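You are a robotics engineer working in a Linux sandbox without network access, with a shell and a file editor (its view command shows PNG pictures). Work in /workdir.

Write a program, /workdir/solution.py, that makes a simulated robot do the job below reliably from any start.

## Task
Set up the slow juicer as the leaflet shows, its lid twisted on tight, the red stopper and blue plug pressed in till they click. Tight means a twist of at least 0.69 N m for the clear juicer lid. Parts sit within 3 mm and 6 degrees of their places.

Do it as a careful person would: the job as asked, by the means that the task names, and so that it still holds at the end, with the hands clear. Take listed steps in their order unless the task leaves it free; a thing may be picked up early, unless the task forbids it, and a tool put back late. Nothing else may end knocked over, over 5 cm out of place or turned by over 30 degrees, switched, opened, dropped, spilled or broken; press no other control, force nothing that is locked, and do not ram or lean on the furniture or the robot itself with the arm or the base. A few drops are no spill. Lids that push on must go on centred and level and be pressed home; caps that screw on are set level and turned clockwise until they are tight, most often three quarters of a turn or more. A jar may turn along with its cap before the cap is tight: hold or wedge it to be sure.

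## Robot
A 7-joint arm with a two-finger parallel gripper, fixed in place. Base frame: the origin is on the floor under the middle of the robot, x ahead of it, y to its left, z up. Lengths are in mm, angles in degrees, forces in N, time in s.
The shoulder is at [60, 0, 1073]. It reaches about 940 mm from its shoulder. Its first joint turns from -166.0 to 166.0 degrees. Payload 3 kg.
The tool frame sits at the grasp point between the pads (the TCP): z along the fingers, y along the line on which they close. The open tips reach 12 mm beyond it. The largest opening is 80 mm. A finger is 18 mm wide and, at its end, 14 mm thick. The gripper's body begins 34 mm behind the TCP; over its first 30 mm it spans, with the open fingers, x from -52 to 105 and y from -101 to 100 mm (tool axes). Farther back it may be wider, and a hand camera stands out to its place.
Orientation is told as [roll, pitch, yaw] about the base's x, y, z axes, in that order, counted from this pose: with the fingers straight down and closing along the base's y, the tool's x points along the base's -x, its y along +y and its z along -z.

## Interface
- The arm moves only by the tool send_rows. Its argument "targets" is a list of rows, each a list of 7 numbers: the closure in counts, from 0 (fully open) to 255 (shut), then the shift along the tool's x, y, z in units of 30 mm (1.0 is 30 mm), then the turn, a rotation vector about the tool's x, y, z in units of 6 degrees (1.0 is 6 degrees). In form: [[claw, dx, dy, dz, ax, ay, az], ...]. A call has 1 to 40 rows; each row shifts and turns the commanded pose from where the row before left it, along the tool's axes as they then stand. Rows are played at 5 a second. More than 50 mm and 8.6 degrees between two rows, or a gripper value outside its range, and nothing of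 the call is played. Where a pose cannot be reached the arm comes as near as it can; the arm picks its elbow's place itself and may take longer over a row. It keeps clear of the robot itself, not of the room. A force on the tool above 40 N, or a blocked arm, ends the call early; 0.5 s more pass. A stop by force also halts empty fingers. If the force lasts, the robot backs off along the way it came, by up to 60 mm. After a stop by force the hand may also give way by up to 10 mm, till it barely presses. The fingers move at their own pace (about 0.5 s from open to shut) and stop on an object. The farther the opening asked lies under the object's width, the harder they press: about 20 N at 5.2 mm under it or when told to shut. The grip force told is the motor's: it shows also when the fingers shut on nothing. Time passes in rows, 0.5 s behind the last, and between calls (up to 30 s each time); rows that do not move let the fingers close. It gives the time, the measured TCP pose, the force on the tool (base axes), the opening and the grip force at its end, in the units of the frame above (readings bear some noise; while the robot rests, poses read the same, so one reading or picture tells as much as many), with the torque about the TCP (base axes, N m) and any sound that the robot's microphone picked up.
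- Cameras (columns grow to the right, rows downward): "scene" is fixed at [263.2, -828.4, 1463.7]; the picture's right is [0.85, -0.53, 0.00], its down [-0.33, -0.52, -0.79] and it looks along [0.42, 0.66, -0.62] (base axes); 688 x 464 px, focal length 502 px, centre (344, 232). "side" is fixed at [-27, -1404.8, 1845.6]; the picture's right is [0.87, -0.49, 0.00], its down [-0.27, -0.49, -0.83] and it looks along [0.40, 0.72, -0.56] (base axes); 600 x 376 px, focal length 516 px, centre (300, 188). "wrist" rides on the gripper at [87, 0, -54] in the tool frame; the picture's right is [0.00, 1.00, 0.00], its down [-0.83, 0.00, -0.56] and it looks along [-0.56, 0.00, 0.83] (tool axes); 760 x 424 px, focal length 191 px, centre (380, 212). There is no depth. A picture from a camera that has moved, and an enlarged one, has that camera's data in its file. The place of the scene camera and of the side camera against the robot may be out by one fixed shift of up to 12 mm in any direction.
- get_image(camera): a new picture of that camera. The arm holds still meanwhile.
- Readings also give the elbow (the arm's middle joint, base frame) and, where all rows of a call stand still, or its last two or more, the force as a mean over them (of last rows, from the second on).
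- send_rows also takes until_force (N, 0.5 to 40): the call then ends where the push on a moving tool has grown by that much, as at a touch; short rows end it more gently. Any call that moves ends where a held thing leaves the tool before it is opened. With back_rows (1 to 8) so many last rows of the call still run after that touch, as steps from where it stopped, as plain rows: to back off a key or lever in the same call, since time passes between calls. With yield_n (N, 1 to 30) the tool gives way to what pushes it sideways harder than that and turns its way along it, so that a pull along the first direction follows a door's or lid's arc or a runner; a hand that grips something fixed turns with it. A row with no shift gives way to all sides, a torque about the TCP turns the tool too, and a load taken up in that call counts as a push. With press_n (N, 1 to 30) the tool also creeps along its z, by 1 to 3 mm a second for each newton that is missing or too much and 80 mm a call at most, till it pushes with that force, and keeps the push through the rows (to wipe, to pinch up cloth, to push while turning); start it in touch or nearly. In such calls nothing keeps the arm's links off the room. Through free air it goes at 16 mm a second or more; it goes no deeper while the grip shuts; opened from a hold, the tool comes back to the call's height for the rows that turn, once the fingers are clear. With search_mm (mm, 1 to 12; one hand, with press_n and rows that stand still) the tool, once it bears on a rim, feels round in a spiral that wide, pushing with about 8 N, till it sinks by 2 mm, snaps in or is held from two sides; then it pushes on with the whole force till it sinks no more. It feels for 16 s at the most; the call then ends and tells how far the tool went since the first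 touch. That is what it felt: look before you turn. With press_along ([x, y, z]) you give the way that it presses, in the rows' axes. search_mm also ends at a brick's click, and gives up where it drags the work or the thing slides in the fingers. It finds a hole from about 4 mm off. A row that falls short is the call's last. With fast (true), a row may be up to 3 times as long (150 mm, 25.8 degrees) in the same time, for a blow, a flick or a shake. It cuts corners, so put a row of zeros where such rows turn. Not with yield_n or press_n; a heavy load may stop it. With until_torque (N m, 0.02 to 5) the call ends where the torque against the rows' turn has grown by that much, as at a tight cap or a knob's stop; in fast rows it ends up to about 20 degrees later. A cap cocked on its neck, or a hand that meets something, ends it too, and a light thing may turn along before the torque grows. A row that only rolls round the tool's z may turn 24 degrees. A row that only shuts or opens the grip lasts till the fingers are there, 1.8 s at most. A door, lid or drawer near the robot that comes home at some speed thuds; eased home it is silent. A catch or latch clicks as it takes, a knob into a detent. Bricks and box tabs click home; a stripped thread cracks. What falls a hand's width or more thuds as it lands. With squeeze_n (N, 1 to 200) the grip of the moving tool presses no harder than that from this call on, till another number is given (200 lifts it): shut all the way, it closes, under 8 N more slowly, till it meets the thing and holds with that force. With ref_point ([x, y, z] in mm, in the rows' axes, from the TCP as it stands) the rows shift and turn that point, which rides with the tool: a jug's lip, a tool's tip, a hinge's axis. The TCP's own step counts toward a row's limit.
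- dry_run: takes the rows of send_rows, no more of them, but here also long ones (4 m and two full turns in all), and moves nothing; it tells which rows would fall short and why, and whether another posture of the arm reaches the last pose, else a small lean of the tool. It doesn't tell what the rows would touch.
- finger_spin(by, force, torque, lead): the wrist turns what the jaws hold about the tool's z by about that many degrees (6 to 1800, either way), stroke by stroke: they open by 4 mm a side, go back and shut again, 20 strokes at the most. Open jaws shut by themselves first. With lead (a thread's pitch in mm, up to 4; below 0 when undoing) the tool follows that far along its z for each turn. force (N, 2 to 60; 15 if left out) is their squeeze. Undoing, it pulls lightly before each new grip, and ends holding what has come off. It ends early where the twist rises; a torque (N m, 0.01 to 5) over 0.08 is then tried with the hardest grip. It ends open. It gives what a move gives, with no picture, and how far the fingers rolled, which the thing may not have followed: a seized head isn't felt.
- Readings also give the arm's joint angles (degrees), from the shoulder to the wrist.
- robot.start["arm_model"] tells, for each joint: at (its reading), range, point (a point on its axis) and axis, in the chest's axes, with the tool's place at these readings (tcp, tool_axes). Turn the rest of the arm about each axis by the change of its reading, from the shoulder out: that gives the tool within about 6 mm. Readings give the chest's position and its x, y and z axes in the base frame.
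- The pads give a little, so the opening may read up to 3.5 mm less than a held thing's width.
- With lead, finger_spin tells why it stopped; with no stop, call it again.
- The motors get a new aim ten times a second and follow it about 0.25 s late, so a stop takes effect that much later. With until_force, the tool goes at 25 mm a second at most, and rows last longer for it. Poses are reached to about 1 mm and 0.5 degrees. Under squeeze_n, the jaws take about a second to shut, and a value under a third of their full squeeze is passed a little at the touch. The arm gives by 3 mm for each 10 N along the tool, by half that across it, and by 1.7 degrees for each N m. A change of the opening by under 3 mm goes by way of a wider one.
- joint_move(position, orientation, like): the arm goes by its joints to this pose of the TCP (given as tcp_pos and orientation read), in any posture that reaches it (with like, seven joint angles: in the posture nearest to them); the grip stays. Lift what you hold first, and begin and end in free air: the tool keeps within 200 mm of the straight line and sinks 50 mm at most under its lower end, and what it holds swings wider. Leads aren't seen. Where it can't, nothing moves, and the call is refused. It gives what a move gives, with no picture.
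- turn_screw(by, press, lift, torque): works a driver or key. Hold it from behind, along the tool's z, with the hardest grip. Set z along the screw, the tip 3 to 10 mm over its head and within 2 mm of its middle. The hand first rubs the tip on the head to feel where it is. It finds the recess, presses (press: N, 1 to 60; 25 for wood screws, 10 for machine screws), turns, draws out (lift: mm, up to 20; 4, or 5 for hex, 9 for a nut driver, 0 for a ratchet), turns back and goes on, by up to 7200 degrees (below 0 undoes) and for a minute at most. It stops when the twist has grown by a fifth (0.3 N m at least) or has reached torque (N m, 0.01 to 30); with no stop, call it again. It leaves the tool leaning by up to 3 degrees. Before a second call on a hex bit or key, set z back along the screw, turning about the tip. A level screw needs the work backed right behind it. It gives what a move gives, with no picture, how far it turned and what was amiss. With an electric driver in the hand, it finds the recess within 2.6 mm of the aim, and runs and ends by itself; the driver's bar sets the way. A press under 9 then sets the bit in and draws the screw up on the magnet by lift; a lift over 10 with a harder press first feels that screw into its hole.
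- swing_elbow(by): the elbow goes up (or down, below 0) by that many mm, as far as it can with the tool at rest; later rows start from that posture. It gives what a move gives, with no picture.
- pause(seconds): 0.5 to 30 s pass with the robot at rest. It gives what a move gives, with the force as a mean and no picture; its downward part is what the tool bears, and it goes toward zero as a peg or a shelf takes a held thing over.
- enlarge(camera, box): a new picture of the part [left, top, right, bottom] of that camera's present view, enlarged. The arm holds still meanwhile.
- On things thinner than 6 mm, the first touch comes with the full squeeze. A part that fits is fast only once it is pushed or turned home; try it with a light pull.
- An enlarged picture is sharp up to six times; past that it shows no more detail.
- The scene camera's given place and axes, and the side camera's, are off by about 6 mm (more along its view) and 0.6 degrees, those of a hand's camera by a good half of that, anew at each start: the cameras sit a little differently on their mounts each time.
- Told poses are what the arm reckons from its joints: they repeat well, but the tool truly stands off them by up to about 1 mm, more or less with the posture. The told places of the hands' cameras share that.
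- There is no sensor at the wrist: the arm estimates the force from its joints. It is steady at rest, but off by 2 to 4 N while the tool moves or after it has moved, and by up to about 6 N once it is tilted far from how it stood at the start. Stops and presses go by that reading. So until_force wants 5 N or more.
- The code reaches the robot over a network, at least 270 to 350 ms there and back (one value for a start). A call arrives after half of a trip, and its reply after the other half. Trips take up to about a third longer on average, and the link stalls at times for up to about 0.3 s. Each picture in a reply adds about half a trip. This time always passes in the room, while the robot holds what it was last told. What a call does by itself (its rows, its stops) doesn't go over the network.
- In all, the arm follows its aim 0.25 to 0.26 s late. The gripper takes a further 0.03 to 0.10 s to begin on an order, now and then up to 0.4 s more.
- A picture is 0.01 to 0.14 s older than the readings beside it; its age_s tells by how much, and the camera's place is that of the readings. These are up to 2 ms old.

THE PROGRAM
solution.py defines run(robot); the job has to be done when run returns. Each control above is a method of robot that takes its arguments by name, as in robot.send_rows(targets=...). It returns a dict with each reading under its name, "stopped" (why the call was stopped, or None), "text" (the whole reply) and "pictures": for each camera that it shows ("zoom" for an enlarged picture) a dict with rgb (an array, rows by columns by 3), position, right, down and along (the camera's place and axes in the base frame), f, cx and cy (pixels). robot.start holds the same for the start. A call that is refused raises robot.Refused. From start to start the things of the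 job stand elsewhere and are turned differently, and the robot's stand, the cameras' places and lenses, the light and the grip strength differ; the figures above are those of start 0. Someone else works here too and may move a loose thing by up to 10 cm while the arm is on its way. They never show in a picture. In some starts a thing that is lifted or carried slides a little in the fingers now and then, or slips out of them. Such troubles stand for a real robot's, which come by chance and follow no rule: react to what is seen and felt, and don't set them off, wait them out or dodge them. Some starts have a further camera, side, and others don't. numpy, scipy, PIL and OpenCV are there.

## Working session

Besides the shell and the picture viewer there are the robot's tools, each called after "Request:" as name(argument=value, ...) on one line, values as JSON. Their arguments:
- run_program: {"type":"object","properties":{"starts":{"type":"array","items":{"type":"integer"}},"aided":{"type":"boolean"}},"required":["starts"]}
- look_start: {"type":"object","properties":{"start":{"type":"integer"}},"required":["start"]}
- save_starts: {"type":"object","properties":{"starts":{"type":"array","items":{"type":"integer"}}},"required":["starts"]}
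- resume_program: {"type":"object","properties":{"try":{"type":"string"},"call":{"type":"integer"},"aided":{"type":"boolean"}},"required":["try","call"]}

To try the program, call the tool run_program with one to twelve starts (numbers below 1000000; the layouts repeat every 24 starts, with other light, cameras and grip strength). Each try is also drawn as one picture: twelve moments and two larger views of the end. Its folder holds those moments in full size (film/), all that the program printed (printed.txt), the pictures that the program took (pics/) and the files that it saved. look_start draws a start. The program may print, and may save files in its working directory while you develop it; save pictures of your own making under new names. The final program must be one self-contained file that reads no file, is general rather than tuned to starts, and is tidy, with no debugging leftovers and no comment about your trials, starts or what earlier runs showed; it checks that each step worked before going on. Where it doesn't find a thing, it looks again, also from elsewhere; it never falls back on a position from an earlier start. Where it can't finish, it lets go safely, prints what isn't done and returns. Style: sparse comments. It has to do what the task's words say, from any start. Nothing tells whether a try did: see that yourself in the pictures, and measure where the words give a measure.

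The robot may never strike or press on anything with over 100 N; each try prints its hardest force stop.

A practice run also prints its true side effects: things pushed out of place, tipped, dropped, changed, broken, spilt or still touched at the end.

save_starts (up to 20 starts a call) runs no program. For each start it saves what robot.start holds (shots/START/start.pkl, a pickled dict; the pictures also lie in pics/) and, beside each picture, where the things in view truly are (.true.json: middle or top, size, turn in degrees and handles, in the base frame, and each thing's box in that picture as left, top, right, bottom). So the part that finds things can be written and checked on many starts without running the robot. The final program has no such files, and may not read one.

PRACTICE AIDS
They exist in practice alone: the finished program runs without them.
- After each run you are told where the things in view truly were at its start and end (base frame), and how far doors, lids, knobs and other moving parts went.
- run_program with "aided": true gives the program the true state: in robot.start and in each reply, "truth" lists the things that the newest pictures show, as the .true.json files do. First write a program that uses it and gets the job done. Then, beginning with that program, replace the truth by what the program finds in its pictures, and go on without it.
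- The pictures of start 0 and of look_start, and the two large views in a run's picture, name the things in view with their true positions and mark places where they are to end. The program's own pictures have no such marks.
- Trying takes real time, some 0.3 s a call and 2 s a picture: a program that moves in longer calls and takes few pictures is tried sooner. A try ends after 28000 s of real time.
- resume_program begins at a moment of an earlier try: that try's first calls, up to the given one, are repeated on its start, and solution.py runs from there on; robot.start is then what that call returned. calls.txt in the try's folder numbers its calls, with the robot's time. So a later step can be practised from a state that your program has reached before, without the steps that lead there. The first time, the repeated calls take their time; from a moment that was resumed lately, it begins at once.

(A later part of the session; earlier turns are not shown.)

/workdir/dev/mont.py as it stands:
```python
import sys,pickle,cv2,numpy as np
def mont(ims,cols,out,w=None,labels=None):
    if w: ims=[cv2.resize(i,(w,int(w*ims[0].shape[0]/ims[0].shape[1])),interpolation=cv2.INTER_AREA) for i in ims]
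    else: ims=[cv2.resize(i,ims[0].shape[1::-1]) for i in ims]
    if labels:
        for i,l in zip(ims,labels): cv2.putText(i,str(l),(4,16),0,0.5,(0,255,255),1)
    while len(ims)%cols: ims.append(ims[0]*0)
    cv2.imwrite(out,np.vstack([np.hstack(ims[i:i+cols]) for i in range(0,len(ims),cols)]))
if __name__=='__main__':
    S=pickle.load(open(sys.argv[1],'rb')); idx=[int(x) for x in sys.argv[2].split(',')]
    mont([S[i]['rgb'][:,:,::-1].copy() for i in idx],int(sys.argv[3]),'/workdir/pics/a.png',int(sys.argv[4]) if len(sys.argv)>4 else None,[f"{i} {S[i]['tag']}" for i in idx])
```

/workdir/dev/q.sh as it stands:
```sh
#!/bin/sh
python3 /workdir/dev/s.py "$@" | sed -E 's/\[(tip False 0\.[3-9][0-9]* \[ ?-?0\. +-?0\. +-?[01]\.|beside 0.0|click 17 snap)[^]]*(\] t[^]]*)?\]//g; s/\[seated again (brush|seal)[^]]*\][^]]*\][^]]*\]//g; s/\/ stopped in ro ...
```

Request:
run_program(starts=[104,105,106,108,109,110,111,112,113,114,115,121])

```text
start 104: the program ran to its end; ended at 719 s after 310 calls; force stops 0; side effects: none; picture: runs/048_start104/film.png
truly, at the start (base frame, mm): clear juice beaker middle [369.0, 310.0, 791.0], turned -172.0 degrees; black pulp beaker middle [590.0, 50.0, 787.0], turned -92.0 degrees; green froth sieve middle [699.0, 5.0, 776.0], turned 66.0 degrees; clear juicing drum middle [486.0, 618.0, 790.0], turned 19.0 degrees; yellow shaft seal middle [436.0, 392.0, 768.0], turned 8.0 degrees; white wiper frame middle [233.0, 479.0, 794.0], turned 125.0 degrees; gold strainer basket middle [350.0, 432.0, 800.0], turned -45.0 degrees; brown auger middle [475.0, 192.0, 805.0], turned 90.0 degrees; red hopper middle [891.0, 17.0, 777.0], turned -61.0 degrees; black pusher middle [557.0, 140.0, 801.0], turned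 -124.0 degrees; orange cleaning brush middle [550.0, 211.0, 818.0], turned -45.0 degrees; clear juicer lid middle [794.0, 199.0, 810.0], turned 50.0 degrees; red spout stopper middle [531.0, 248.0, 774.0], turned 50.0 degrees; blue pulp plug middle [527.0, 322.0, 774.0], turned 41.0 degrees
truly, at the end (base frame, mm): clear juice beaker middle [543.0, 446.0, 799.0], turned -131.0 degrees; black pulp beaker middle [686.0, 302.0, 799.0], turned -145.0 degrees; green froth sieve middle [542.0, 446.0, 824.0], turned 45.0 degrees; clear juicing drum middle [613.0, 375.0, 870.0], turned -48.0 degrees; yellow shaft seal middle [614.0, 374.0, 854.0], turned 86.0 degrees; white wiper frame middle [614.0, 374.0, 880.0], turned 135.0 degrees; gold strainer basket middle [614.0, 374.0, 886.0], turned 144.0 degrees; brown auger middle [614.0, 373.0, 903.0], turned 68.0 degrees; red hopper middle [614.0, 374.0, 991.0], turned -89.0 degrees; black pusher middle [614.0, 374.0, 989.0], turned 77.0 degrees; orange cleaning brush middle [624.0, 287.0, 826.0], turned -95.0 degrees; clear juicer lid middle [613.0, 374.0, 936.0], turned -92.0 degrees; red spout stopper middle [554.0, 439.0, 888.0], turned 136.0 degrees; blue pulp plug middle [671.0, 311.0, 889.0], turned 168.0 degrees; juicer motor base middle [614.0, 373.0, 820.0], turned -45.0 degrees; beige prep board middle [571.0, 331.0, 767.0], turned -45.0 degrees
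The juicer is set up.

start 105: the program ran to its end; ended at 697 s after 317 calls; force stops 0; side effects: none; picture: runs/048_start105/film.png
truly, at the start (base frame, mm): clear juice beaker middle [332.0, 449.0, 791.0], turned -63.0 degrees; black pulp beaker middle [805.0, -29.0, 791.0], turned -88.0 degrees; green froth sieve middle [857.0, -124.0, 764.0], turned -155.0 degrees; clear juicing drum middle [492.0, 578.0, 790.0], turned -69.0 degrees; yellow shaft seal middle [502.0, 96.0, 768.0], turned -14.0 degrees; white wiper frame middle [192.0, 474.0, 794.0], turned 158.0 degrees; gold strainer basket middle [317.0, 317.0, 800.0], turned -131.0 degrees; brown auger middle [387.0, 206.0, 805.0], turned 156.0 degrees; red hopper middle [882.0, 55.0, 783.0], turned -45.0 degrees; black pusher middle [957.0, -8.0, 789.0], turned 34.0 degrees; orange cleaning brush middle [550.0, 140.0, 818.0], turned -45.0 degrees; clear juicer lid middle [796.0, 163.0, 810.0], turned -45.0 degrees; red spout stopper middle [415.0, 383.0, 774.0], turned 129.0 degrees; blue pulp plug middle [589.0, -23.0, 762.0], turned -65.0 degrees; beige prep board middle [571.0, 260.0, 767.0], turned -45.0 degrees; juicer motor base middle [614.0, 303.0, 820.0], turned -45.0 degrees
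truly, at the end (base frame, mm): clear juice beaker middle [542.0, 375.0, 799.0], turned -2.0 degrees; black pulp beaker middle [686.0, 231.0, 799.0], turned -19.0 degrees; green froth sieve middle [542.0, 374.0, 824.0], turned -5.0 degrees; clear juicing drum middle [612.0, 303.0, 870.0], turned -45.0 degrees; yellow shaft seal middle [614.0, 302.0, 854.0], turned -1.0 degrees; white wiper frame middle [614.0, 302.0, 880.0], turned 138.0 degrees; gold strainer basket middle [614.0, 303.0, 886.0], turned 67.0 degrees; brown auger middle [614.0, 302.0, 903.0], turned -165.0 degrees; red hopper middle [614.0, 303.0, 991.0], turned 35.0 degrees; black pusher middle [614.0, 303.0, 989.0], turned -36.0 degrees; orange cleaning brush middle [624.0, 216.0, 826.0], turned -55.0 degrees; clear juicer lid middle [613.0, 303.0, 936.0], turned -144.0 degrees; red spout stopper middle [551.0, 365.0, 888.0], turned 49.0 degrees; blue pulp plug middle [674.0, 242.0, 888.0], turned 24.0 degrees; juicer motor base middle [614.0, 303.0, 820.0], turned -45.0 degrees; beige prep board middle [571.0, 260.0, 767.0], turned -45.0 degrees
The juicer is set up.

start 106: the program ran to its end; ended at 645 s after 300 calls; force stops 0; side effects: none; picture: runs/048_start106/film.png
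truly, at the start (base frame, mm): clear juice beaker middle [559.0, 554.0, 784.0], turned -32.0 degrees; black pulp beaker middle [584.0, 25.0, 791.0], turned -19.0 degrees; green froth sieve middle [457.0, 137.0, 776.0], turned -115.0 degrees; clear juicing drum middle [407.0, 641.0, 790.0], turned -136.0 degrees; yellow shaft seal middle [510.0, 64.0, 762.0], turned -103.0 degrees; white wiper frame middle [350.0, 285.0, 794.0], turned 111.0 degrees; gold strainer basket middle [252.0, 404.0, 800.0], turned -16.0 degrees; brown auger middle [720.0, -25.0, 805.0], turned 43.0 degrees; red hopper middle [846.0, 25.0, 771.0], turned -132.0 degrees; black pusher middle [653.0, 124.0, 801.0], turned -16.0 degrees; orange cleaning brush middle [479.0, 211.0, 818.0], turned -45.0 degrees; clear juicer lid middle [725.0, 233.0, 810.0], turned -45.0 degrees; red spout stopper middle [346.0, 481.0, 774.0], turned 75.0 degrees; blue pulp plug middle [300.0, 516.0, 774.0], turned 108.0 degrees
truly, at the end (base frame, mm): clear juice beaker middle [472.0, 445.0, 799.0], turned -142.0 degrees; black pulp beaker middle [615.0, 302.0, 799.0], turned -39.0 degrees; green froth sieve middle [473.0, 445.0, 824.0], turned 135.0 degrees; clear juicing drum middle [542.0, 375.0, 870.0], turned -47.0 degrees; yellow shaft seal middle [543.0, 373.0, 854.0], turned -148.0 degrees; white wiper frame middle [543.0, 374.0, 880.0], turned -48.0 degrees; gold strainer basket middle [543.0, 374.0, 886.0], turned 21.0 degrees; brown auger middle [543.0, 373.0, 903.0], turned 74.0 degrees; red hopper middle [543.0, 374.0, 991.0], turned 128.0 degrees; black pusher middle [543.0, 375.0, 989.0], turned -6.0 degrees; orange cleaning brush middle [553.0, 287.0, 826.0], turned -65.0 degrees; clear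 juicer lid middle [543.0, 374.0, 936.0], turned -137.0 degrees; red spout stopper middle [483.0, 439.0, 888.0], turned 3.0 degrees; blue pulp plug middle [601.0, 311.0, 889.0], turned 26.0 degrees; juicer motor base middle [543.0, 373.0, 820.0], turned -45.0 degrees; beige prep board middle [501.0, 331.0, 767.0], turned -45.0 degrees
The juicer is set up.

start 108: the program ran to its end; ended at 856 s after 356 calls; force stops 0; side effects: none; picture: runs/048_start108/film.png
truly, at the start (base frame, mm): clear juice beaker middle [337.0, 460.0, 791.0], turned -32.0 degrees; black pulp beaker middle [648.0, 213.0, 791.0], turned -33.0 degrees; green froth sieve middle [582.0, 159.0, 776.0], turned 58.0 degrees; clear juicing drum middle [438.0, 792.0, 788.0], turned 174.0 degrees; yellow shaft seal middle [366.0, 356.0, 764.0], turned -174.0 degrees; white wiper frame middle [222.0, 703.0, 794.0], turned -60.0 degrees; gold strainer basket middle [305.0, 572.0, 800.0], turned -128.0 degrees; brown auger middle [496.0, 260.0, 805.0], turned -152.0 degrees; red hopper middle [911.0, 161.0, 771.0], turned -168.0 degrees; black pusher middle [758.0, -13.0, 789.0], turned -65.0 degrees; orange cleaning brush middle [515.0, 317.0, 818.0], turned -45.0 degrees; clear juicer lid middle [761.0, 339.0, 810.0], turned -45.0 degrees; red spout stopper middle [754.0, 222.0, 774.0], turned -25.0 degrees; blue pulp plug middle [486.0, 416.0, 774.0], turned 112.0 degrees
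truly, at the end (base frame, mm): clear juice beaker middle [507.0, 551.0, 799.0], turned 58.0 degrees; black pulp beaker middle [651.0, 407.0, 799.0], turned -94.0 degrees; green froth sieve middle [507.0, 552.0, 824.0], turned 18.0 degrees; clear juicing drum middle [578.0, 481.0, 870.0], turned -45.0 degrees; yellow shaft seal middle [579.0, 480.0, 854.0], turned 153.0 degrees; white wiper frame middle [578.0, 480.0, 880.0], turned -44.0 degrees; gold strainer basket middle [578.0, 479.0, 886.0], turned -17.0 degrees; brown auger middle [579.0, 480.0, 903.0], turned -50.0 degrees; red hopper middle [579.0, 481.0, 991.0], turned 165.0 degrees; black pusher middle [579.0, 481.0, 989.0], turned 56.0 degrees; orange cleaning brush middle [588.0, 393.0, 826.0], turned -95.0 degrees; clear juicer lid middle [579.0, 480.0, 936.0], turned -169.0 degrees; red spout stopper middle [517.0, 542.0, 888.0], turned 34.0 degrees; blue pulp plug middle [639.0, 419.0, 889.0], turned -119.0 degrees; juicer motor base middle [578.0, 479.0, 820.0], turned -45.0 degrees; beige prep board middle [536.0, 437.0, 767.0], turned -45.0 degrees
The juicer is set up.

start 109: the program ran to its end; ended at 679 s after 311 calls; force stops 0; side effects: none; picture: runs/048_start109/film.png
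truly, at the start (base frame, mm): clear juice beaker middle [456.0, 303.0, 791.0], turned -104.0 degrees; black pulp beaker middle [537.0, 200.0, 791.0], turned 125.0 degrees; green froth sieve middle [720.0, 93.0, 776.0], turned -97.0 degrees; clear juicing drum middle [530.0, 704.0, 788.0], turned 98.0 degrees; yellow shaft seal middle [376.0, 363.0, 768.0], turned -136.0 degrees; white wiper frame middle [263.0, 615.0, 794.0], turned 51.0 degrees; gold strainer basket middle [410.0, 453.0, 800.0], turned -144.0 degrees; brown auger middle [639.0, 207.0, 805.0], turned -45.0 degrees; red hopper middle [937.0, 37.0, 771.0], turned 20.0 degrees; black pusher middle [803.0, -25.0, 801.0], turned -162.0 degrees; orange cleaning brush middle [585.0, 246.0, 818.0], turned -45.0 degrees; clear juicer lid middle [863.0, 195.0, 810.0], turned -70.0 degrees; red spout stopper middle [522.0, 348.0, 774.0], turned -132.0 degrees; blue pulp plug middle [311.0, 465.0, 774.0], turned -150.0 degrees
truly, at the end (base frame, mm): clear juice beaker middle [578.0, 481.0, 799.0], turned 55.0 degrees; black pulp beaker middle [721.0, 337.0, 799.0], turned -106.0 degrees; green froth sieve middle [577.0, 481.0, 824.0], turned 173.0 degrees; clear juicing drum middle [648.0, 410.0, 870.0], turned -46.0 degrees; yellow shaft seal middle [649.0, 409.0, 854.0], turned -154.0 degrees; white wiper frame middle [650.0, 409.0, 880.0], turned 135.0 degrees; gold strainer basket middle [650.0, 409.0, 886.0], turned 76.0 degrees; brown auger middle [649.0, 409.0, 903.0], turned 83.0 degrees; red hopper middle [649.0, 409.0, 991.0], turned -11.0 degrees; black pusher middle [648.0, 408.0, 989.0], turned -123.0 degrees; orange cleaning brush middle [659.0, 322.0, 826.0], turned -95.0 degrees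; clear juicer lid middle [649.0, 409.0, 936.0], turned -172.0 degrees; red spout stopper middle [588.0, 473.0, 888.0], turned 7.0 degrees; blue pulp plug middle [708.0, 347.0, 889.0], turned -144.0 degrees; juicer motor base middle [649.0, 409.0, 820.0], turned -45.0 degrees; beige prep board middle [607.0, 366.0, 767.0], turned -45.0 degrees
The juicer is set up.

start 110: the program ran to its end; ended at 776 s after 340 calls; force stops 0; side effects: none; picture: runs/048_start110/film.png
truly, at the start (base frame, mm): clear juice beaker middle [366.0, 506.0, 791.0], turned 4.0 degrees; black pulp beaker middle [669.0, 91.0, 791.0], turned -88.0 degrees; green froth sieve middle [593.0, 2.0, 776.0], turned 138.0 degrees; clear juicing drum middle [517.0, 597.0, 786.0], turned -139.0 degrees; yellow shaft seal middle [487.0, 107.0, 768.0], turned -42.0 degrees; white wiper frame middle [210.0, 544.0, 794.0], turned 82.0 degrees; gold strainer basket middle [315.0, 397.0, 800.0], turned -45.0 degrees; brown auger middle [704.0, -69.0, 805.0], turned 38.0 degrees; red hopper middle [859.0, 0.0, 778.0], turned 121.0 degrees; black pusher middle [759.0, -151.0, 789.0], turned 67.0 degrees; orange cleaning brush middle [515.0, 175.0, 818.0], turned -45.0 degrees; clear juicer lid middle [761.0, 198.0, 810.0], turned -45.0 degrees; red spout stopper middle [453.0, 139.0, 774.0], turned 69.0 degrees; blue pulp plug middle [401.0, 322.0, 774.0], turned -103.0 degrees; juicer motor base middle [578.0, 338.0, 820.0], turned -45.0 degrees; beige prep board middle [536.0, 296.0, 767.0], turned -45.0 degrees
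truly, at the end (base frame, mm): clear juice beaker middle [507.0, 409.0, 799.0], turned 84.0 degrees; black pulp beaker middle [651.0, 267.0, 799.0], turned -89.0 degrees; green froth sieve middle [507.0, 409.0, 824.0], turned -122.0 degrees; clear juicing drum middle [577.0, 339.0, 870.0], turned -47.0 degrees; yellow shaft seal middle [578.0, 338.0, 854.0], turned -132.0 degrees; white wiper frame middle [578.0, 338.0, 880.0], turned -47.0 degrees; gold strainer basket middle [579.0, 337.0, 886.0], turned 145.0 degrees; brown auger middle [578.0, 338.0, 903.0], turned 81.0 degrees; red hopper middle [578.0, 338.0, 991.0], turned -85.0 degrees; black pusher middle [579.0, 338.0, 989.0], turned 7.0 degrees; orange cleaning brush middle [588.0, 251.0, 826.0], turned -95.0 degrees; clear juicer lid middle [578.0, 338.0, 936.0], turned 141.0 degrees; red spout stopper middle [518.0, 402.0, 888.0], turned -163.0 degrees; blue pulp plug middle [636.0, 275.0, 888.0], turned -156.0 degrees; juicer motor base middle [578.0, 338.0, 820.0], turned -45.0 degrees; beige prep board middle [536.0, 296.0, 767.0], turned -45.0 degrees
The juicer is set up.

start 111: the program ran to its end; ended at 694 s after 310 calls; force stops 0; side effects: none; picture: runs/048_start111/film.png
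truly, at the start (base frame, mm): clear juice beaker middle [378.0, 362.0, 791.0], turned -16.0 degrees; black pulp beaker middle [534.0, 103.0, 786.0], turned -47.0 degrees; green froth sieve middle [409.0, 264.0, 776.0], turned -61.0 degrees; clear juicing drum middle [420.0, 668.0, 790.0], turned 166.0 degrees; yellow shaft seal middle [472.0, 342.0, 768.0], turned 177.0 degrees; white wiper frame middle [179.0, 620.0, 792.0], turned 37.0 degrees; gold strainer basket middle [315.0, 467.0, 800.0], turned -45.0 degrees; brown auger middle [494.0, 184.0, 805.0], turned 116.0 degrees; red hopper middle [851.0, 56.0, 778.0], turned 125.0 degrees; black pusher middle [820.0, -38.0, 775.0], turned -131.0 degrees; orange cleaning brush middle [515.0, 246.0, 818.0], turned -45.0 degrees; clear juicer lid middle [761.0, 269.0, 810.0], turned -45.0 degrees; red spout stopper middle [725.0, 182.0, 774.0], turned 135.0 degrees; blue pulp plug middle [577.0, 559.0, 774.0], turned -78.0 degrees; juicer motor base middle [578.0, 409.0, 820.0], turned -45.0 degrees; beige prep board middle [536.0, 366.0, 767.0], turned -45.0 degrees
truly, at the end (base frame, mm): clear juice beaker middle [507.0, 481.0, 799.0], turned 3.0 degrees; black pulp beaker middle [650.0, 337.0, 799.0], turned -48.0 degrees; green froth sieve middle [507.0, 481.0, 824.0], turned 29.0 degrees; clear juicing drum middle [577.0, 410.0, 870.0], turned -47.0 degrees; yellow shaft seal middle [578.0, 409.0, 854.0], turned -103.0 degrees; white wiper frame middle [578.0, 409.0, 880.0], turned -48.0 degrees; gold strainer basket middle [578.0, 409.0, 886.0], turned -38.0 degrees; brown auger middle [578.0, 409.0, 903.0], turned -54.0 degrees; red hopper middle [578.0, 409.0, 991.0], turned -104.0 degrees; black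 pusher middle [577.0, 408.0, 989.0], turned -6.0 degrees; orange cleaning brush middle [588.0, 322.0, 826.0], turned -95.0 degrees; clear juicer lid middle [578.0, 409.0, 936.0], turned -127.0 degrees; red spout stopper middle [518.0, 474.0, 888.0], turned -142.0 degrees; blue pulp plug middle [636.0, 346.0, 888.0], turned -170.0 degrees; juicer motor base middle [578.0, 409.0, 820.0], turned -45.0 degrees; beige prep board middle [536.0, 366.0, 767.0], turned -45.0 degrees
The juicer is set up.

start 112: the program ran to its end; ended at 723 s after 312 calls; force stops 0; side effects: none; picture: runs/048_start112/film.png
truly, at the start (base frame, mm): clear juice beaker middle [471.0, 625.0, 786.0], turned -150.0 degrees; black pulp beaker middle [532.0, 200.0, 791.0], turned -45.0 degrees; green froth sieve middle [441.0, 250.0, 776.0], turned 120.0 degrees; clear juicing drum middle [287.0, 818.0, 787.0], turned 138.0 degrees; yellow shaft seal middle [71.0, 543.0, 768.0], turned 95.0 degrees; white wiper frame middle [141.0, 738.0, 794.0], turned -123.0 degrees; gold strainer basket middle [171.0, 499.0, 800.0], turned -132.0 degrees; brown auger middle [286.0, 435.0, 805.0], turned -81.0 degrees; red hopper middle [645.0, 238.0, 783.0], turned -33.0 degrees; black pusher middle [593.0, 114.0, 801.0], turned 6.0 degrees; orange cleaning brush middle [338.0, 352.0, 818.0], turned -45.0 degrees; clear juicer lid middle [584.0, 375.0, 810.0], turned -45.0 degrees; red spout stopper middle [256.0, 321.0, 762.0], turned -162.0 degrees; blue pulp plug middle [304.0, 660.0, 774.0], turned -81.0 degrees
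truly, at the end (base frame, mm): clear juice beaker middle [330.0, 587.0, 799.0], turned 89.0 degrees; black pulp beaker middle [473.0, 443.0, 799.0], turned -55.0 degrees; green froth sieve middle [330.0, 588.0, 824.0], turned -130.0 degrees; clear juicing drum middle [400.0, 516.0, 870.0], turned -47.0 degrees; yellow shaft seal middle [401.0, 515.0, 854.0], turned -98.0 degrees; white wiper frame middle [401.0, 516.0, 880.0], turned 135.0 degrees; gold strainer basket middle [401.0, 515.0, 886.0], turned 108.0 degrees; brown auger middle [401.0, 515.0, 903.0], turned -107.0 degrees; red hopper middle [401.0, 515.0, 991.0], turned -32.0 degrees; black pusher middle [402.0, 515.0, 989.0], turned 17.0 degrees; orange cleaning brush middle [412.0, 428.0, 826.0], turned -85.0 degrees; clear juicer lid middle [401.0, 515.0, 936.0], turned 104.0 degrees; red spout stopper middle [341.0, 579.0, 888.0], turned -74.0 degrees; blue pulp plug middle [460.0, 452.0, 888.0], turned -103.0 degrees; juicer motor base middle [402.0, 515.0, 820.0], turned -45.0 degrees; beige prep board middle [359.0, 472.0, 767.0], turned -45.0 degrees
The juicer is set up.

start 113: the program ran to its end; ended at 846 s after 347 calls; force stops 0; side effects: none; picture: runs/048_start113/film.png
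truly, at the start (base frame, mm): clear juice beaker middle [370.0, 371.0, 791.0], turned 172.0 degrees; black pulp beaker middle [709.0, 94.0, 791.0], turned -45.0 degrees; green froth sieve middle [606.0, 117.0, 776.0], turned -118.0 degrees; clear juicing drum middle [373.0, 707.0, 790.0], turned 145.0 degrees; yellow shaft seal middle [528.0, 630.0, 763.0], turned 12.0 degrees; white wiper frame middle [207.0, 582.0, 794.0], turned -159.0 degrees; gold strainer basket middle [271.0, 442.0, 800.0], turned 30.0 degrees; brown auger middle [568.0, 207.0, 805.0], turned -45.0 degrees; red hopper middle [914.0, 122.0, 778.0], turned 76.0 degrees; black pusher middle [759.0, -39.0, 789.0], turned -45.0 degrees; orange cleaning brush middle [515.0, 246.0, 818.0], turned -45.0 degrees; clear juicer lid middle [761.0, 269.0, 810.0], turned -45.0 degrees; red spout stopper middle [548.0, 284.0, 774.0], turned -127.0 degrees; blue pulp plug middle [366.0, 552.0, 774.0], turned -29.0 degrees
truly, at the end (base frame, mm): clear juice beaker middle [507.0, 481.0, 799.0], turned -98.0 degrees; black pulp beaker middle [651.0, 337.0, 799.0], turned -95.0 degrees; green froth sieve middle [508.0, 481.0, 824.0], turned 52.0 degrees; clear juicing drum middle [577.0, 410.0, 870.0], turned -45.0 degrees; yellow shaft seal middle [579.0, 408.0, 854.0], turned 137.0 degrees; white wiper frame middle [579.0, 409.0, 880.0], turned 137.0 degrees; gold strainer basket middle [579.0, 408.0, 886.0], turned -149.0 degrees; brown auger middle [579.0, 409.0, 903.0], turned 18.0 degrees; red hopper middle [578.0, 409.0, 991.0], turned -141.0 degrees; black pusher middle [579.0, 408.0, 989.0], turned 165.0 degrees; orange cleaning brush middle [588.0, 322.0, 826.0], turned -64.0 degrees; clear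 juicer lid middle [578.0, 409.0, 936.0], turned -94.0 degrees; red spout stopper middle [516.0, 471.0, 888.0], turned -7.0 degrees; blue pulp plug middle [639.0, 348.0, 888.0], turned -80.0 degrees; juicer motor base middle [579.0, 409.0, 820.0], turned -45.0 degrees; beige prep board middle [536.0, 366.0, 767.0], turned -45.0 degrees
The juicer is set up.

start 114: the program ran to its end; ended at 841 s after 342 calls; force stops 0; side effects: none; picture: runs/048_start114/film.png
truly, at the start (base frame, mm): clear juice beaker middle [361.0, 374.0, 791.0], turned 12.0 degrees; black pulp beaker middle [752.0, 194.0, 791.0], turned -46.0 degrees; green froth sieve middle [661.0, 83.0, 776.0], turned 5.0 degrees; clear juicing drum middle [440.0, 708.0, 790.0], turned -23.0 degrees; yellow shaft seal middle [481.0, 257.0, 768.0], turned -110.0 degrees; white wiper frame middle [219.0, 542.0, 794.0], turned 53.0 degrees; gold strainer basket middle [395.0, 525.0, 800.0], turned -116.0 degrees; brown auger middle [590.0, 165.0, 805.0], turned 88.0 degrees; red hopper middle [913.0, 136.0, 781.0], turned -97.0 degrees; black pusher middle [796.0, -47.0, 774.0], turned 41.0 degrees; orange cleaning brush middle [550.0, 281.0, 818.0], turned -45.0 degrees; clear juicer lid middle [796.0, 304.0, 810.0], turned -45.0 degrees; red spout stopper middle [434.0, 317.0, 774.0], turned -19.0 degrees; blue pulp plug middle [643.0, 606.0, 762.0], turned -52.0 degrees
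truly, at the end (base frame, mm): clear juice beaker middle [542.0, 516.0, 799.0], turned 122.0 degrees; black pulp beaker middle [685.0, 372.0, 799.0], turned -47.0 degrees; green froth sieve middle [542.0, 516.0, 824.0], turned 115.0 degrees; clear juicing drum middle [612.0, 445.0, 870.0], turned -46.0 degrees; yellow shaft seal middle [613.0, 444.0, 854.0], turned 72.0 degrees; white wiper frame middle [614.0, 445.0, 880.0], turned -42.0 degrees; gold strainer basket middle [613.0, 444.0, 886.0], turned 23.0 degrees; brown auger middle [614.0, 444.0, 903.0], turned -171.0 degrees; red hopper middle [613.0, 444.0, 991.0], turned -120.0 degrees; black pusher middle [613.0, 444.0, 989.0], turned 163.0 degrees; orange cleaning brush middle [625.0, 359.0, 827.0], turned -85.0 degrees; clear juicer lid middle [613.0, 444.0, 936.0], turned -136.0 degrees; red spout stopper middle [552.0, 507.0, 888.0], turned 120.0 degrees; blue pulp plug middle [673.0, 383.0, 888.0], turned -51.0 degrees; juicer motor base middle [614.0, 444.0, 820.0], turned -45.0 degrees; beige prep board middle [571.0, 402.0, 767.0], turned -45.0 degrees
The juicer is set up.

start 115: the program ran to its end; ended at 796 s after 347 calls; force stops 0; side effects: none; picture: runs/048_start115/film.png
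truly, at the start (base frame, mm): clear juice beaker middle [75.0, 478.0, 791.0], turned -22.0 degrees; black pulp beaker middle [602.0, 110.0, 779.0], turned -161.0 degrees; green froth sieve middle [402.0, 286.0, 776.0], turned -30.0 degrees; clear juicing drum middle [12.0, 795.0, 790.0], turned -32.0 degrees; yellow shaft seal middle [208.0, 300.0, 763.0], turned -62.0 degrees; white wiper frame middle [-116.0, 677.0, 790.0], turned 38.0 degrees; gold strainer basket middle [110.0, 622.0, 800.0], turned -133.0 degrees; brown auger middle [382.0, 148.0, 805.0], turned -117.0 degrees; red hopper middle [658.0, 255.0, 783.0], turned -98.0 degrees; black pusher middle [483.0, 213.0, 801.0], turned -1.0 degrees; orange cleaning brush middle [267.0, 352.0, 818.0], turned -45.0 degrees; clear juicer lid middle [513.0, 375.0, 810.0], turned -45.0 degrees; red spout stopper middle [383.0, 617.0, 774.0], turned 135.0 degrees; blue pulp plug middle [267.0, 286.0, 774.0], turned -99.0 degrees; juicer motor base middle [331.0, 515.0, 820.0], turned -45.0 degrees; beige prep board middle [289.0, 472.0, 767.0], turned -45.0 degrees
truly, at the end (base frame, mm): clear juice beaker middle [260.0, 587.0, 799.0], turned -1.0 degrees; black pulp beaker middle [403.0, 443.0, 799.0], turned 179.0 degrees; green froth sieve middle [260.0, 588.0, 824.0], turned 71.0 degrees; clear juicing drum middle [330.0, 516.0, 870.0], turned -46.0 degrees; yellow shaft seal middle [331.0, 515.0, 854.0], turned 154.0 degrees; white wiper frame middle [332.0, 516.0, 880.0], turned -46.0 degrees; gold strainer basket middle [331.0, 516.0, 886.0], turned -65.0 degrees; brown auger middle [331.0, 515.0, 903.0], turned 22.0 degrees; red hopper middle [331.0, 515.0, 991.0], turned -140.0 degrees; black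 pusher middle [331.0, 515.0, 989.0], turned 57.0 degrees; orange cleaning brush middle [341.0, 429.0, 826.0], turned -85.0 degrees; clear juicer lid middle [331.0, 515.0, 936.0], turned -75.0 degrees; red spout stopper middle [269.0, 579.0, 888.0], turned 46.0 degrees; blue pulp plug middle [390.0, 454.0, 889.0], turned 70.0 degrees; juicer motor base middle [331.0, 515.0, 820.0], turned -45.0 degrees; beige prep board middle [289.0, 472.0, 767.0], turned -45.0 degrees
The juicer is set up.

start 121: the program ran to its end; ended at 732 s after 307 calls; force stops 0; side effects: none; picture: runs/048_start121/film.png
truly, at the start (base frame, mm): clear juice beaker middle [134.0, 365.0, 787.0], turned -120.0 degrees; black pulp beaker middle [523.0, 165.0, 779.0], turned -134.0 degrees; green froth sieve middle [373.0, 302.0, 776.0], turned 166.0 degrees; clear juicing drum middle [91.0, 863.0, 790.0], turned -64.0 degrees; yellow shaft seal middle [112.0, 474.0, 768.0], turned 102.0 degrees; white wiper frame middle [-144.0, 752.0, 794.0], turned 39.0 degrees; gold strainer basket middle [-4.0, 644.0, 800.0], turned -45.0 degrees; brown auger middle [257.0, 284.0, 805.0], turned 153.0 degrees; red hopper middle [555.0, 299.0, 783.0], turned 172.0 degrees; black pusher middle [395.0, 205.0, 801.0], turned -152.0 degrees; orange cleaning brush middle [197.0, 423.0, 818.0], turned -45.0 degrees; clear juicer lid middle [443.0, 445.0, 810.0], turned -45.0 degrees; red spout stopper middle [383.0, 595.0, 774.0], turned 120.0 degrees; blue pulp plug middle [311.0, 673.0, 774.0], turned -47.0 degrees; juicer motor base middle [260.0, 585.0, 820.0], turned -45.0 degrees; beige prep board middle [218.0, 543.0, 767.0], turned -45.0 degrees
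truly, at the end (base frame, mm): clear juice beaker middle [189.0, 658.0, 799.0], turned -52.0 degrees; black pulp beaker middle [333.0, 514.0, 799.0], turned -175.0 degrees; green froth sieve middle [189.0, 658.0, 824.0], turned -74.0 degrees; clear juicing drum middle [260.0, 586.0, 870.0], turned -44.0 degrees; yellow shaft seal middle [261.0, 585.0, 854.0], turned -58.0 degrees; white wiper frame middle [261.0, 585.0, 880.0], turned -43.0 degrees; gold strainer basket middle [261.0, 585.0, 886.0], turned 88.0 degrees; brown auger middle [260.0, 585.0, 903.0], turned 139.0 degrees; red hopper middle [262.0, 585.0, 991.0], turned 44.0 degrees; black pusher middle [262.0, 586.0, 989.0], turned 19.0 degrees; orange cleaning brush middle [271.0, 499.0, 826.0], turned -86.0 degrees; clear juicer lid middle [261.0, 586.0, 936.0], turned -133.0 degrees; red spout stopper middle [197.0, 647.0, 888.0], turned 71.0 degrees; blue pulp plug middle [323.0, 526.0, 889.0], turned -116.0 degrees; juicer motor base middle [260.0, 585.0, 820.0], turned -45.0 degrees; beige prep board middle [218.0, 543.0, 767.0], turned -45.0 degrees
The juicer is set up.
```

```bash
cd /workdir/dev && ./q.sh 048 | cut -c1-900
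```

```text
048_start104 grip 36.7 *plug juice pulp sieve drum stopp plug seal wiper strai auger lid [twist 0 True 97.4] hoppe pushe brush [tip False 0.48 [-0. -0. -2.5] t0.0 y0.0] | The juicer is set up.
048_start105 grip 25.6 juice pulp sieve drum [in hand 0.13 0.53 [0.9] tool [-0.5 1.4 15.8] [ -1.6 -0.1 -15.8] t1.4 y0.2 SLID] [down (0, 0) [ 0.2 1.1 12.7] t0.4 y0.1] stopp plug [click 17 2.09] [click 24 snap -0.71] seal wiper strai auger [down (0, 0) [-0.3 0.1 15.2] t0.3 y-0.0] [wiggle 36 8.58] lid [twist 0 False 114.6] [twist 1 True 20.3] hoppe pushe brush [tip False 0.49 [ 0. -0. -2.7] t0.0 y0.0] [down (0, 0) [-0.8 -0.4 -3.2] t0.1 y0.2] | The juicer is set up.
048_start106 grip 31.9 juice pulp sieve drum stopp plug seal wiper strai auger [down (0, 0) [-0. -0.4 14.9] t0.2 y0.3] [wiggle 36 2.51] lid [twist 0 True 93.6] hoppe pushe brush | The juicer is set up.
048_start108 grip 27.8 juice pulp sieve *drum [TROUBLE the drum has shifted t 210.2] drum [TROUBLE the drum has shifted t 230.2] *drum drum stopp plug *seal seal wiper strai auger [down (0, 0) [ 0.5 -0. 14.6] t0.1 y-0.4] [wiggle 36 14.54] [wiggle -72 6.84] [down (0, 0) [ 0.3 -0.5 14.4] t0.4 y-0.0] [wiggle 36 11.2] lid [twist 0 False 115.1] [twist 1 True 25.6] hoppe pushe brush [tip False 0.44 [ 0. 0. -2.] t0.0 y-0.0] | The juicer is set up.
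048_start109 grip 22.7 juice [down (0, 0) [ 0.2 -0. 3.4] t0.1 y0.1] pulp sieve drum stopp plug seal wiper [seated again wiper [0.6 0.7] [ 0.1 -0.8 0.1] t0.1 y-0.4] strai auger lid [twist 0 False 114.6] [twist 1 True 22.0] hoppe pushe brush [tip False 0.36 [ 0. 0. -2.5] t0.0 y-0.0] [down (0, 0) [-0.5 0.1 -2.6] t0.1 y-0.1] | The juicer is set up.
048_start110 grip 29.7 juice pulp sieve drum stopp plug seal wiper !382.1 stopped in row 11: the held thing left the tool; the commanded pose is now the measured on [TROUBLE the wiper is not in the fingers t 382.1] [locate wiper [None, 0.51, 0.08] [-270.3 33.6 0. ] t0.0 y127.4] wiper [TROUBLE the wiper has shifted t 399.8] *wiper wiper strai auger [down (0, 0) [ 1.1 0.3 15.3] t0.0 y-0.1] [wiggle 36 0.64] lid [twist 0 True 85.2] hoppe pushe brush [tip False 0.48 [-0. -0. -2.7] t0.0 y-0.0] | The juicer is set up.
048_start111 grip 43.7 juice pulp sieve [down (0, 0) [-0.2 -0.1 2.7] t0.5 y0.1] drum stopp plug seal wiper strai auger lid [twist 0 True 106.6] hoppe *pushe pushe brush | The juicer is set up.
048_start112 grip 45.9 juice pulp sieve drum stopp plug [click 17 1.4] [click 24 snap -0.5] seal wiper strai auger [down (0, 0) [ 0.6 -0.8 15.2] t0.3 y-0.1] [wiggle 36 5.87] lid [twist 0 True 104.0] hoppe pushe brush [tip False 0.47 [-0. -0. -2.2] t0.0 y-0.0] | The juicer is set up.
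048_start113 grip 44.7 juice *auger *stopp pulp sieve drum stopp plug *seal seal wiper strai auger lid [twist 0 False 113.6] [twist 1 True 5.8] hoppe pushe brush [tip False 0.48 [-0. 0. -2.] t0.0 y0.0] | The juicer is set up.
048_start114 grip 36.8 *plug juice pulp sieve [down (0, 0) [0.8 0.9 2.6] t0.2 y-0.1] drum stopp plug seal wiper strai auger [down (0, 0) [ 0.4 -0.7 15. ] t0.2 y-0.0] [wiggle 36 15.01] [wiggle -72 4.91] [down (0, 0) [ 0.5 -0.4 15.1] t0.4 y0.1] [wiggle 36 14.95] [wiggle -72 5.75] [down (2.5, 0) [-1. 0.2 15.1] t0.2 y0.2] [wiggle 36 10.85] lid [twist 0 False 114.4] [twist 1 True 17.5] hoppe [in hand 0.3 0.64 [0.7] tool [-1.1 -1.3 -4.7] [-4.2 -1. 2.6] t2.3 y0.0 SLID] pushe [seated again pusher [0.9 1.2] [-0.1 1.1 0.5] t0.3 y0.0] brush [tip False 0.48 [ 0. -0. -2.2] t0.0 y0.0] | The juicer is set up.
048_start115 grip 42.7 juice [down (0, 0) [-0.4 0.2 3. ] t0.2 y-0.2] pulp [down (0, 0) [-0.2 0.2 3. ] t0.1 y0.0] sieve [TROUBLE the sieve is not where it was t 154.5] [locate sieve [None, 0.75] [263.6 -77.9 0. ] t0.2 y-0.0] sieve drum [down (0, 0) [-0.2 0.2 14.2] t0.5 y-0.1] stopp plug *seal seal !441.9 heard: thud [TROUBLE the seal is not in the fingers t 441.9] [locate seal [None, 0.67, 0.0] [ -92. -151.2 -0. ] t0.1 y-0.0] seal wiper strai auger [down (0, 0) [-0.3 -0.6 14.9] t0.2 y0.2] [wiggle 36 0.15] lid [twist 0 True 107.5] hoppe pushe brush | The juicer is set up.
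048_start121 grip 42.7 juice pulp [down (0, 0) [0.2 0.3 2.9] t0.1 y0.0] sieve drum stopp plug seal wiper [seated again wiper [0.8 0.9] [-0.4 0.4 -0.3] t0.2 y-1.0] strai auger [down (0, 0) [ 0. 0.5 15. ] t0.3 y0.1] [wiggle 36 2.61] lid [twist 0 False 115.1] [twist 1 True 22.5] hoppe pushe brush [tip False 0.41 [-0. -0. -3.] t0.0 y-0.0] [down (0, 0) [-0.2 0.3 -2.7] t0.1 y0.2] | The juicer is set up.
```

```bash
cd /workdir/dev && python3 s.py 048_start110 -v 380 520 | grep -v "travel err" | cut -c1-160 | head -30; python3 - <<'EOF'
import sys,glob,cv2
from mont import mont
fs=sorted(glob.glob('/workdir/runs/048_start110/v*wiper*.jpg'))[2:]+sorted(glob.glob('/workdir/runs/048_start109/v*wiper*.jpg'))[-2:]
mont([cv2.imread(f) for f in fs],3,'/workdir/pics/a.png',506,[f.split('/')[-2][-3:]+f.split('/')[-1][:-4] for f in fs])
EOF
sed -n '/MOVE auger/,/MOVE lid/p' ../runs/048_start114/log.txt | grep -v "travel err\|check" | sed -E 's/ +/ /g; s/; the commanded pose.*//' | cut -c1-190 | sed -n 12,40p
```

```text
TROUBLE the wiper is not in the fingers t 382.1
locate wiper [None, 0.51, 0.08] d=[-270.3 33.6 0. ] tilt=0.0 yaw=127.4
MOVE wiper True 1.82 0.0 23.3 t 395.3
confirm wiper [1.] [1.] d=[-1.1 -0.1 64.2] tilt=179.8 yaw=-0.7
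view v037_wiper # 52
TROUBLE the wiper has shifted t 399.8
MOVE wiper False 23.92 150.0 23.3 t 405.7
confirm wiper [1.] [1.] d=[-0.6 0.5 -0.1] tilt=0.3 yaw=-1.5
view v038_wiper # 54
confirm wiper [1. 1.1] [1. 1.] d=[-0.2 0.2 0.1] tilt=0.1 yaw=-0.0
view v039_wiper # 55
grasp err d=[-0.3 -0.4 -0.4] tilt=0.1 yaw=-0.2
in hand 0.65 0.65 [1.] tool [ 0.6 -0.3 -1.1] d=[ 0.1 1.1 -0.7] tilt=0.7 yaw=-0.3
MOVE wiper True 7.15 32.0 23.3 t 464.7
confirm wiper [1.1] [1.] d=[-1.5 -0.2 0.8] tilt=0.1 yaw=3.0
view v040_wiper # 58
confirm wiper [1. 1.2] [1. 1.] d=[-0.2 0.1 -0.2] tilt=0.1 yaw=0.1
view v041_wiper # 59
grasp err d=[-0. 0.3 -0.8] tilt=0.1 yaw=-0.1
in hand 0.49 0.5 [1.] tool [ 0.5 -1.7 -2.1] d=[-2.3 0.1 1.5] tilt=1.7 yaw=-1.0
host 0.41 [0.7] d=[0.1 0.3 0. ] tilt=0.0 yaw=-0.0
view v042_wiper_hover # 60
down (0, 0) d=[ 1.2 -0.1 0.3] tilt=0.2 yaw=0.0
seated wiper 0.93 [1.] d=[ 1.7 -0. -0.1] tilt=0.3 yaw=-1.4
view v043_wiper_seated # 61
MOVE strainer True 2.35 0.0 21.8 t 507.8
confirm strainer [1.3] [1.] d=[0. 0.4 0.1] tilt=0.2 yaw=-0.0
view v044_strainer # 63
confirm strainer [1.3 1.3] [1. 1.] d=[ 0.5 -0.3 0.1] tilt=0.0 yaw=-0.0
view v045_strainer # 64
 . 557.0 p [589.0, 165.0, 876.0] F [0.8, -0.5, -0.2] T [0.15, 0.19, -0.15] w 23.4 36.0 | 
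 . 560.5 p [614.5, 445.9, 1018.2] F [0.3, -0.2, 0.6] T [0.12, 0.12, -0.02] w 23.4 36.0 | 
 in hand 0.54 0.54 [1.] tool [ 0.1 0.1 -0.6] d=[ 0.1 -0.1 0.6] tilt=0.1 yaw=0.0 
 host 0.11 [0.] d=[0. 0.2 0. ] tilt=0.0 yaw=-0.1
 view v047_auger_hover # 63
 . 562.5 p [614.4, 445.4, 1017.9] F [0.6, 0.3, 0.1] T [0.05, 0.17, 0.02] w 23.4 36.2 | mean force: [0.48, 0.06, -0.11]
 . 563.5 p [613.9, 444.1, 1008.3] F [2.1, -0.4, -0.1] T [0.07, 0.38, -0.06] w 23.4 36.0 | 
 . 570.3 p [614.5, 444.0, 954.1] F [0.4, -1.1, 2.6] T [0.22, 0.14, 0.04] w 23.4 35.8 | stopped in row 30: the force on the tool changed by as much as was asked
 . 572.1 p [614.5, 444.0, 954.1] F [0.7, -1.2, 2.4] T [0.26, 0.2, 0.01] w 23.4 35.7 | stopped in row 5: the force on the tool changed by as much as was asked
 down (0, 0) d=[ 0.4 -0.7 15. ] tilt=0.2 yaw=-0.0
 . 576.5 p [614.8, 444.5, 954.1] F [0.6, -0.8, 5.8] T [0.14, 0.34, -0.02] w 23.4 35.7 | 
 wiggle 36 15.01
 . 580.6 p [614.3, 444.1, 944.0] F [1.3, 1.0, 1.3] T [0.07, 0.13, 0.1] w 23.4 35.7 | stopped in row 17: the torque grew by the amount asked
 wiggle -72 4.91
 . 582.2 p [614.3, 444.0, 943.9] F [1.2, 0.5, 1.8] T [0.12, 0.13, 0.06] w 23.4 35.8 | stopped in row 4: the force on the tool changed by as much as was asked
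 . 584.1 p [614.4, 444.0, 943.9] F [2.1, 0.5, 1.4] T [0.07, 0.23, 0.09] w 23.4 36.2 | stopped in row 5: the force on the tool changed by as much as was asked
 . 588.0 p [614.2, 444.7, 1017.4] F [0.9, -0.3, -0.9] T [0.11, 0.09, -0.11] w 23.4 35.9 | 
 . 590.2 p [614.2, 443.9, 1017.3] F [0.6, -0.8, -0.6] T [0.12, 0.15, 0.01] w 23.4 35.9 | 
 in hand 0.5 0.5 [1.] tool [ 0.3 -0.6 0.1] d=[ 0.5 0.5 -0.1] tilt=0.5 yaw=-0.0 
 host 0.06 [0.] d=[ 0.1 -0.2 -0. ] tilt=0.0 yaw=-0.1
 view v048_auger_hover # 64
 . 592.3 p [614.3, 444.0, 1017.5] F [0.5, -0.3, -0.6] T [0.03, 0.13, -0.03] w 23.4 35.3 | mean force: [0.48, -0.25, -0.59]
 . 593.3 p [613.8, 444.4, 1008.5] F [2.6, -0.6, -0.5] T [0.09, 0.27, 0.02] w 23.4 35.4 | 
 . 600.1 p [614.4, 444.0, 954.2] F [3.4, -0.4, 1.9] T [0.01, 0.37, 0.07] w 23.4 36.0 | stopped in row 30: the force on the tool changed by as much as was asked
 . 602.0 p [613.9, 444.1, 954.2] F [3.0, -0.9, 1.8] T [0.04, 0.3, 0.04] w 23.4 35.9 | stopped in row 5: the force on the tool changed by as much as was asked
 down (0, 0) d=[ 0.5 -0.4 15.1] tilt=0.4 yaw=0.1
 . 607.2 p [614.2, 444.1, 954.1] F [4.7, -2.8, 5.1] T [0.14, 0.13, 0.06] w 23.4 35.9 | 
 wiggle 36 14.95
 . 611.4 p [614.0, 443.8, 944.9] F [1.9, -1.4, 1.4] T [0.21, 0.24, 0.12] w 23.5 36.0 | stopped in row 17: the torque grew by the amount asked
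```

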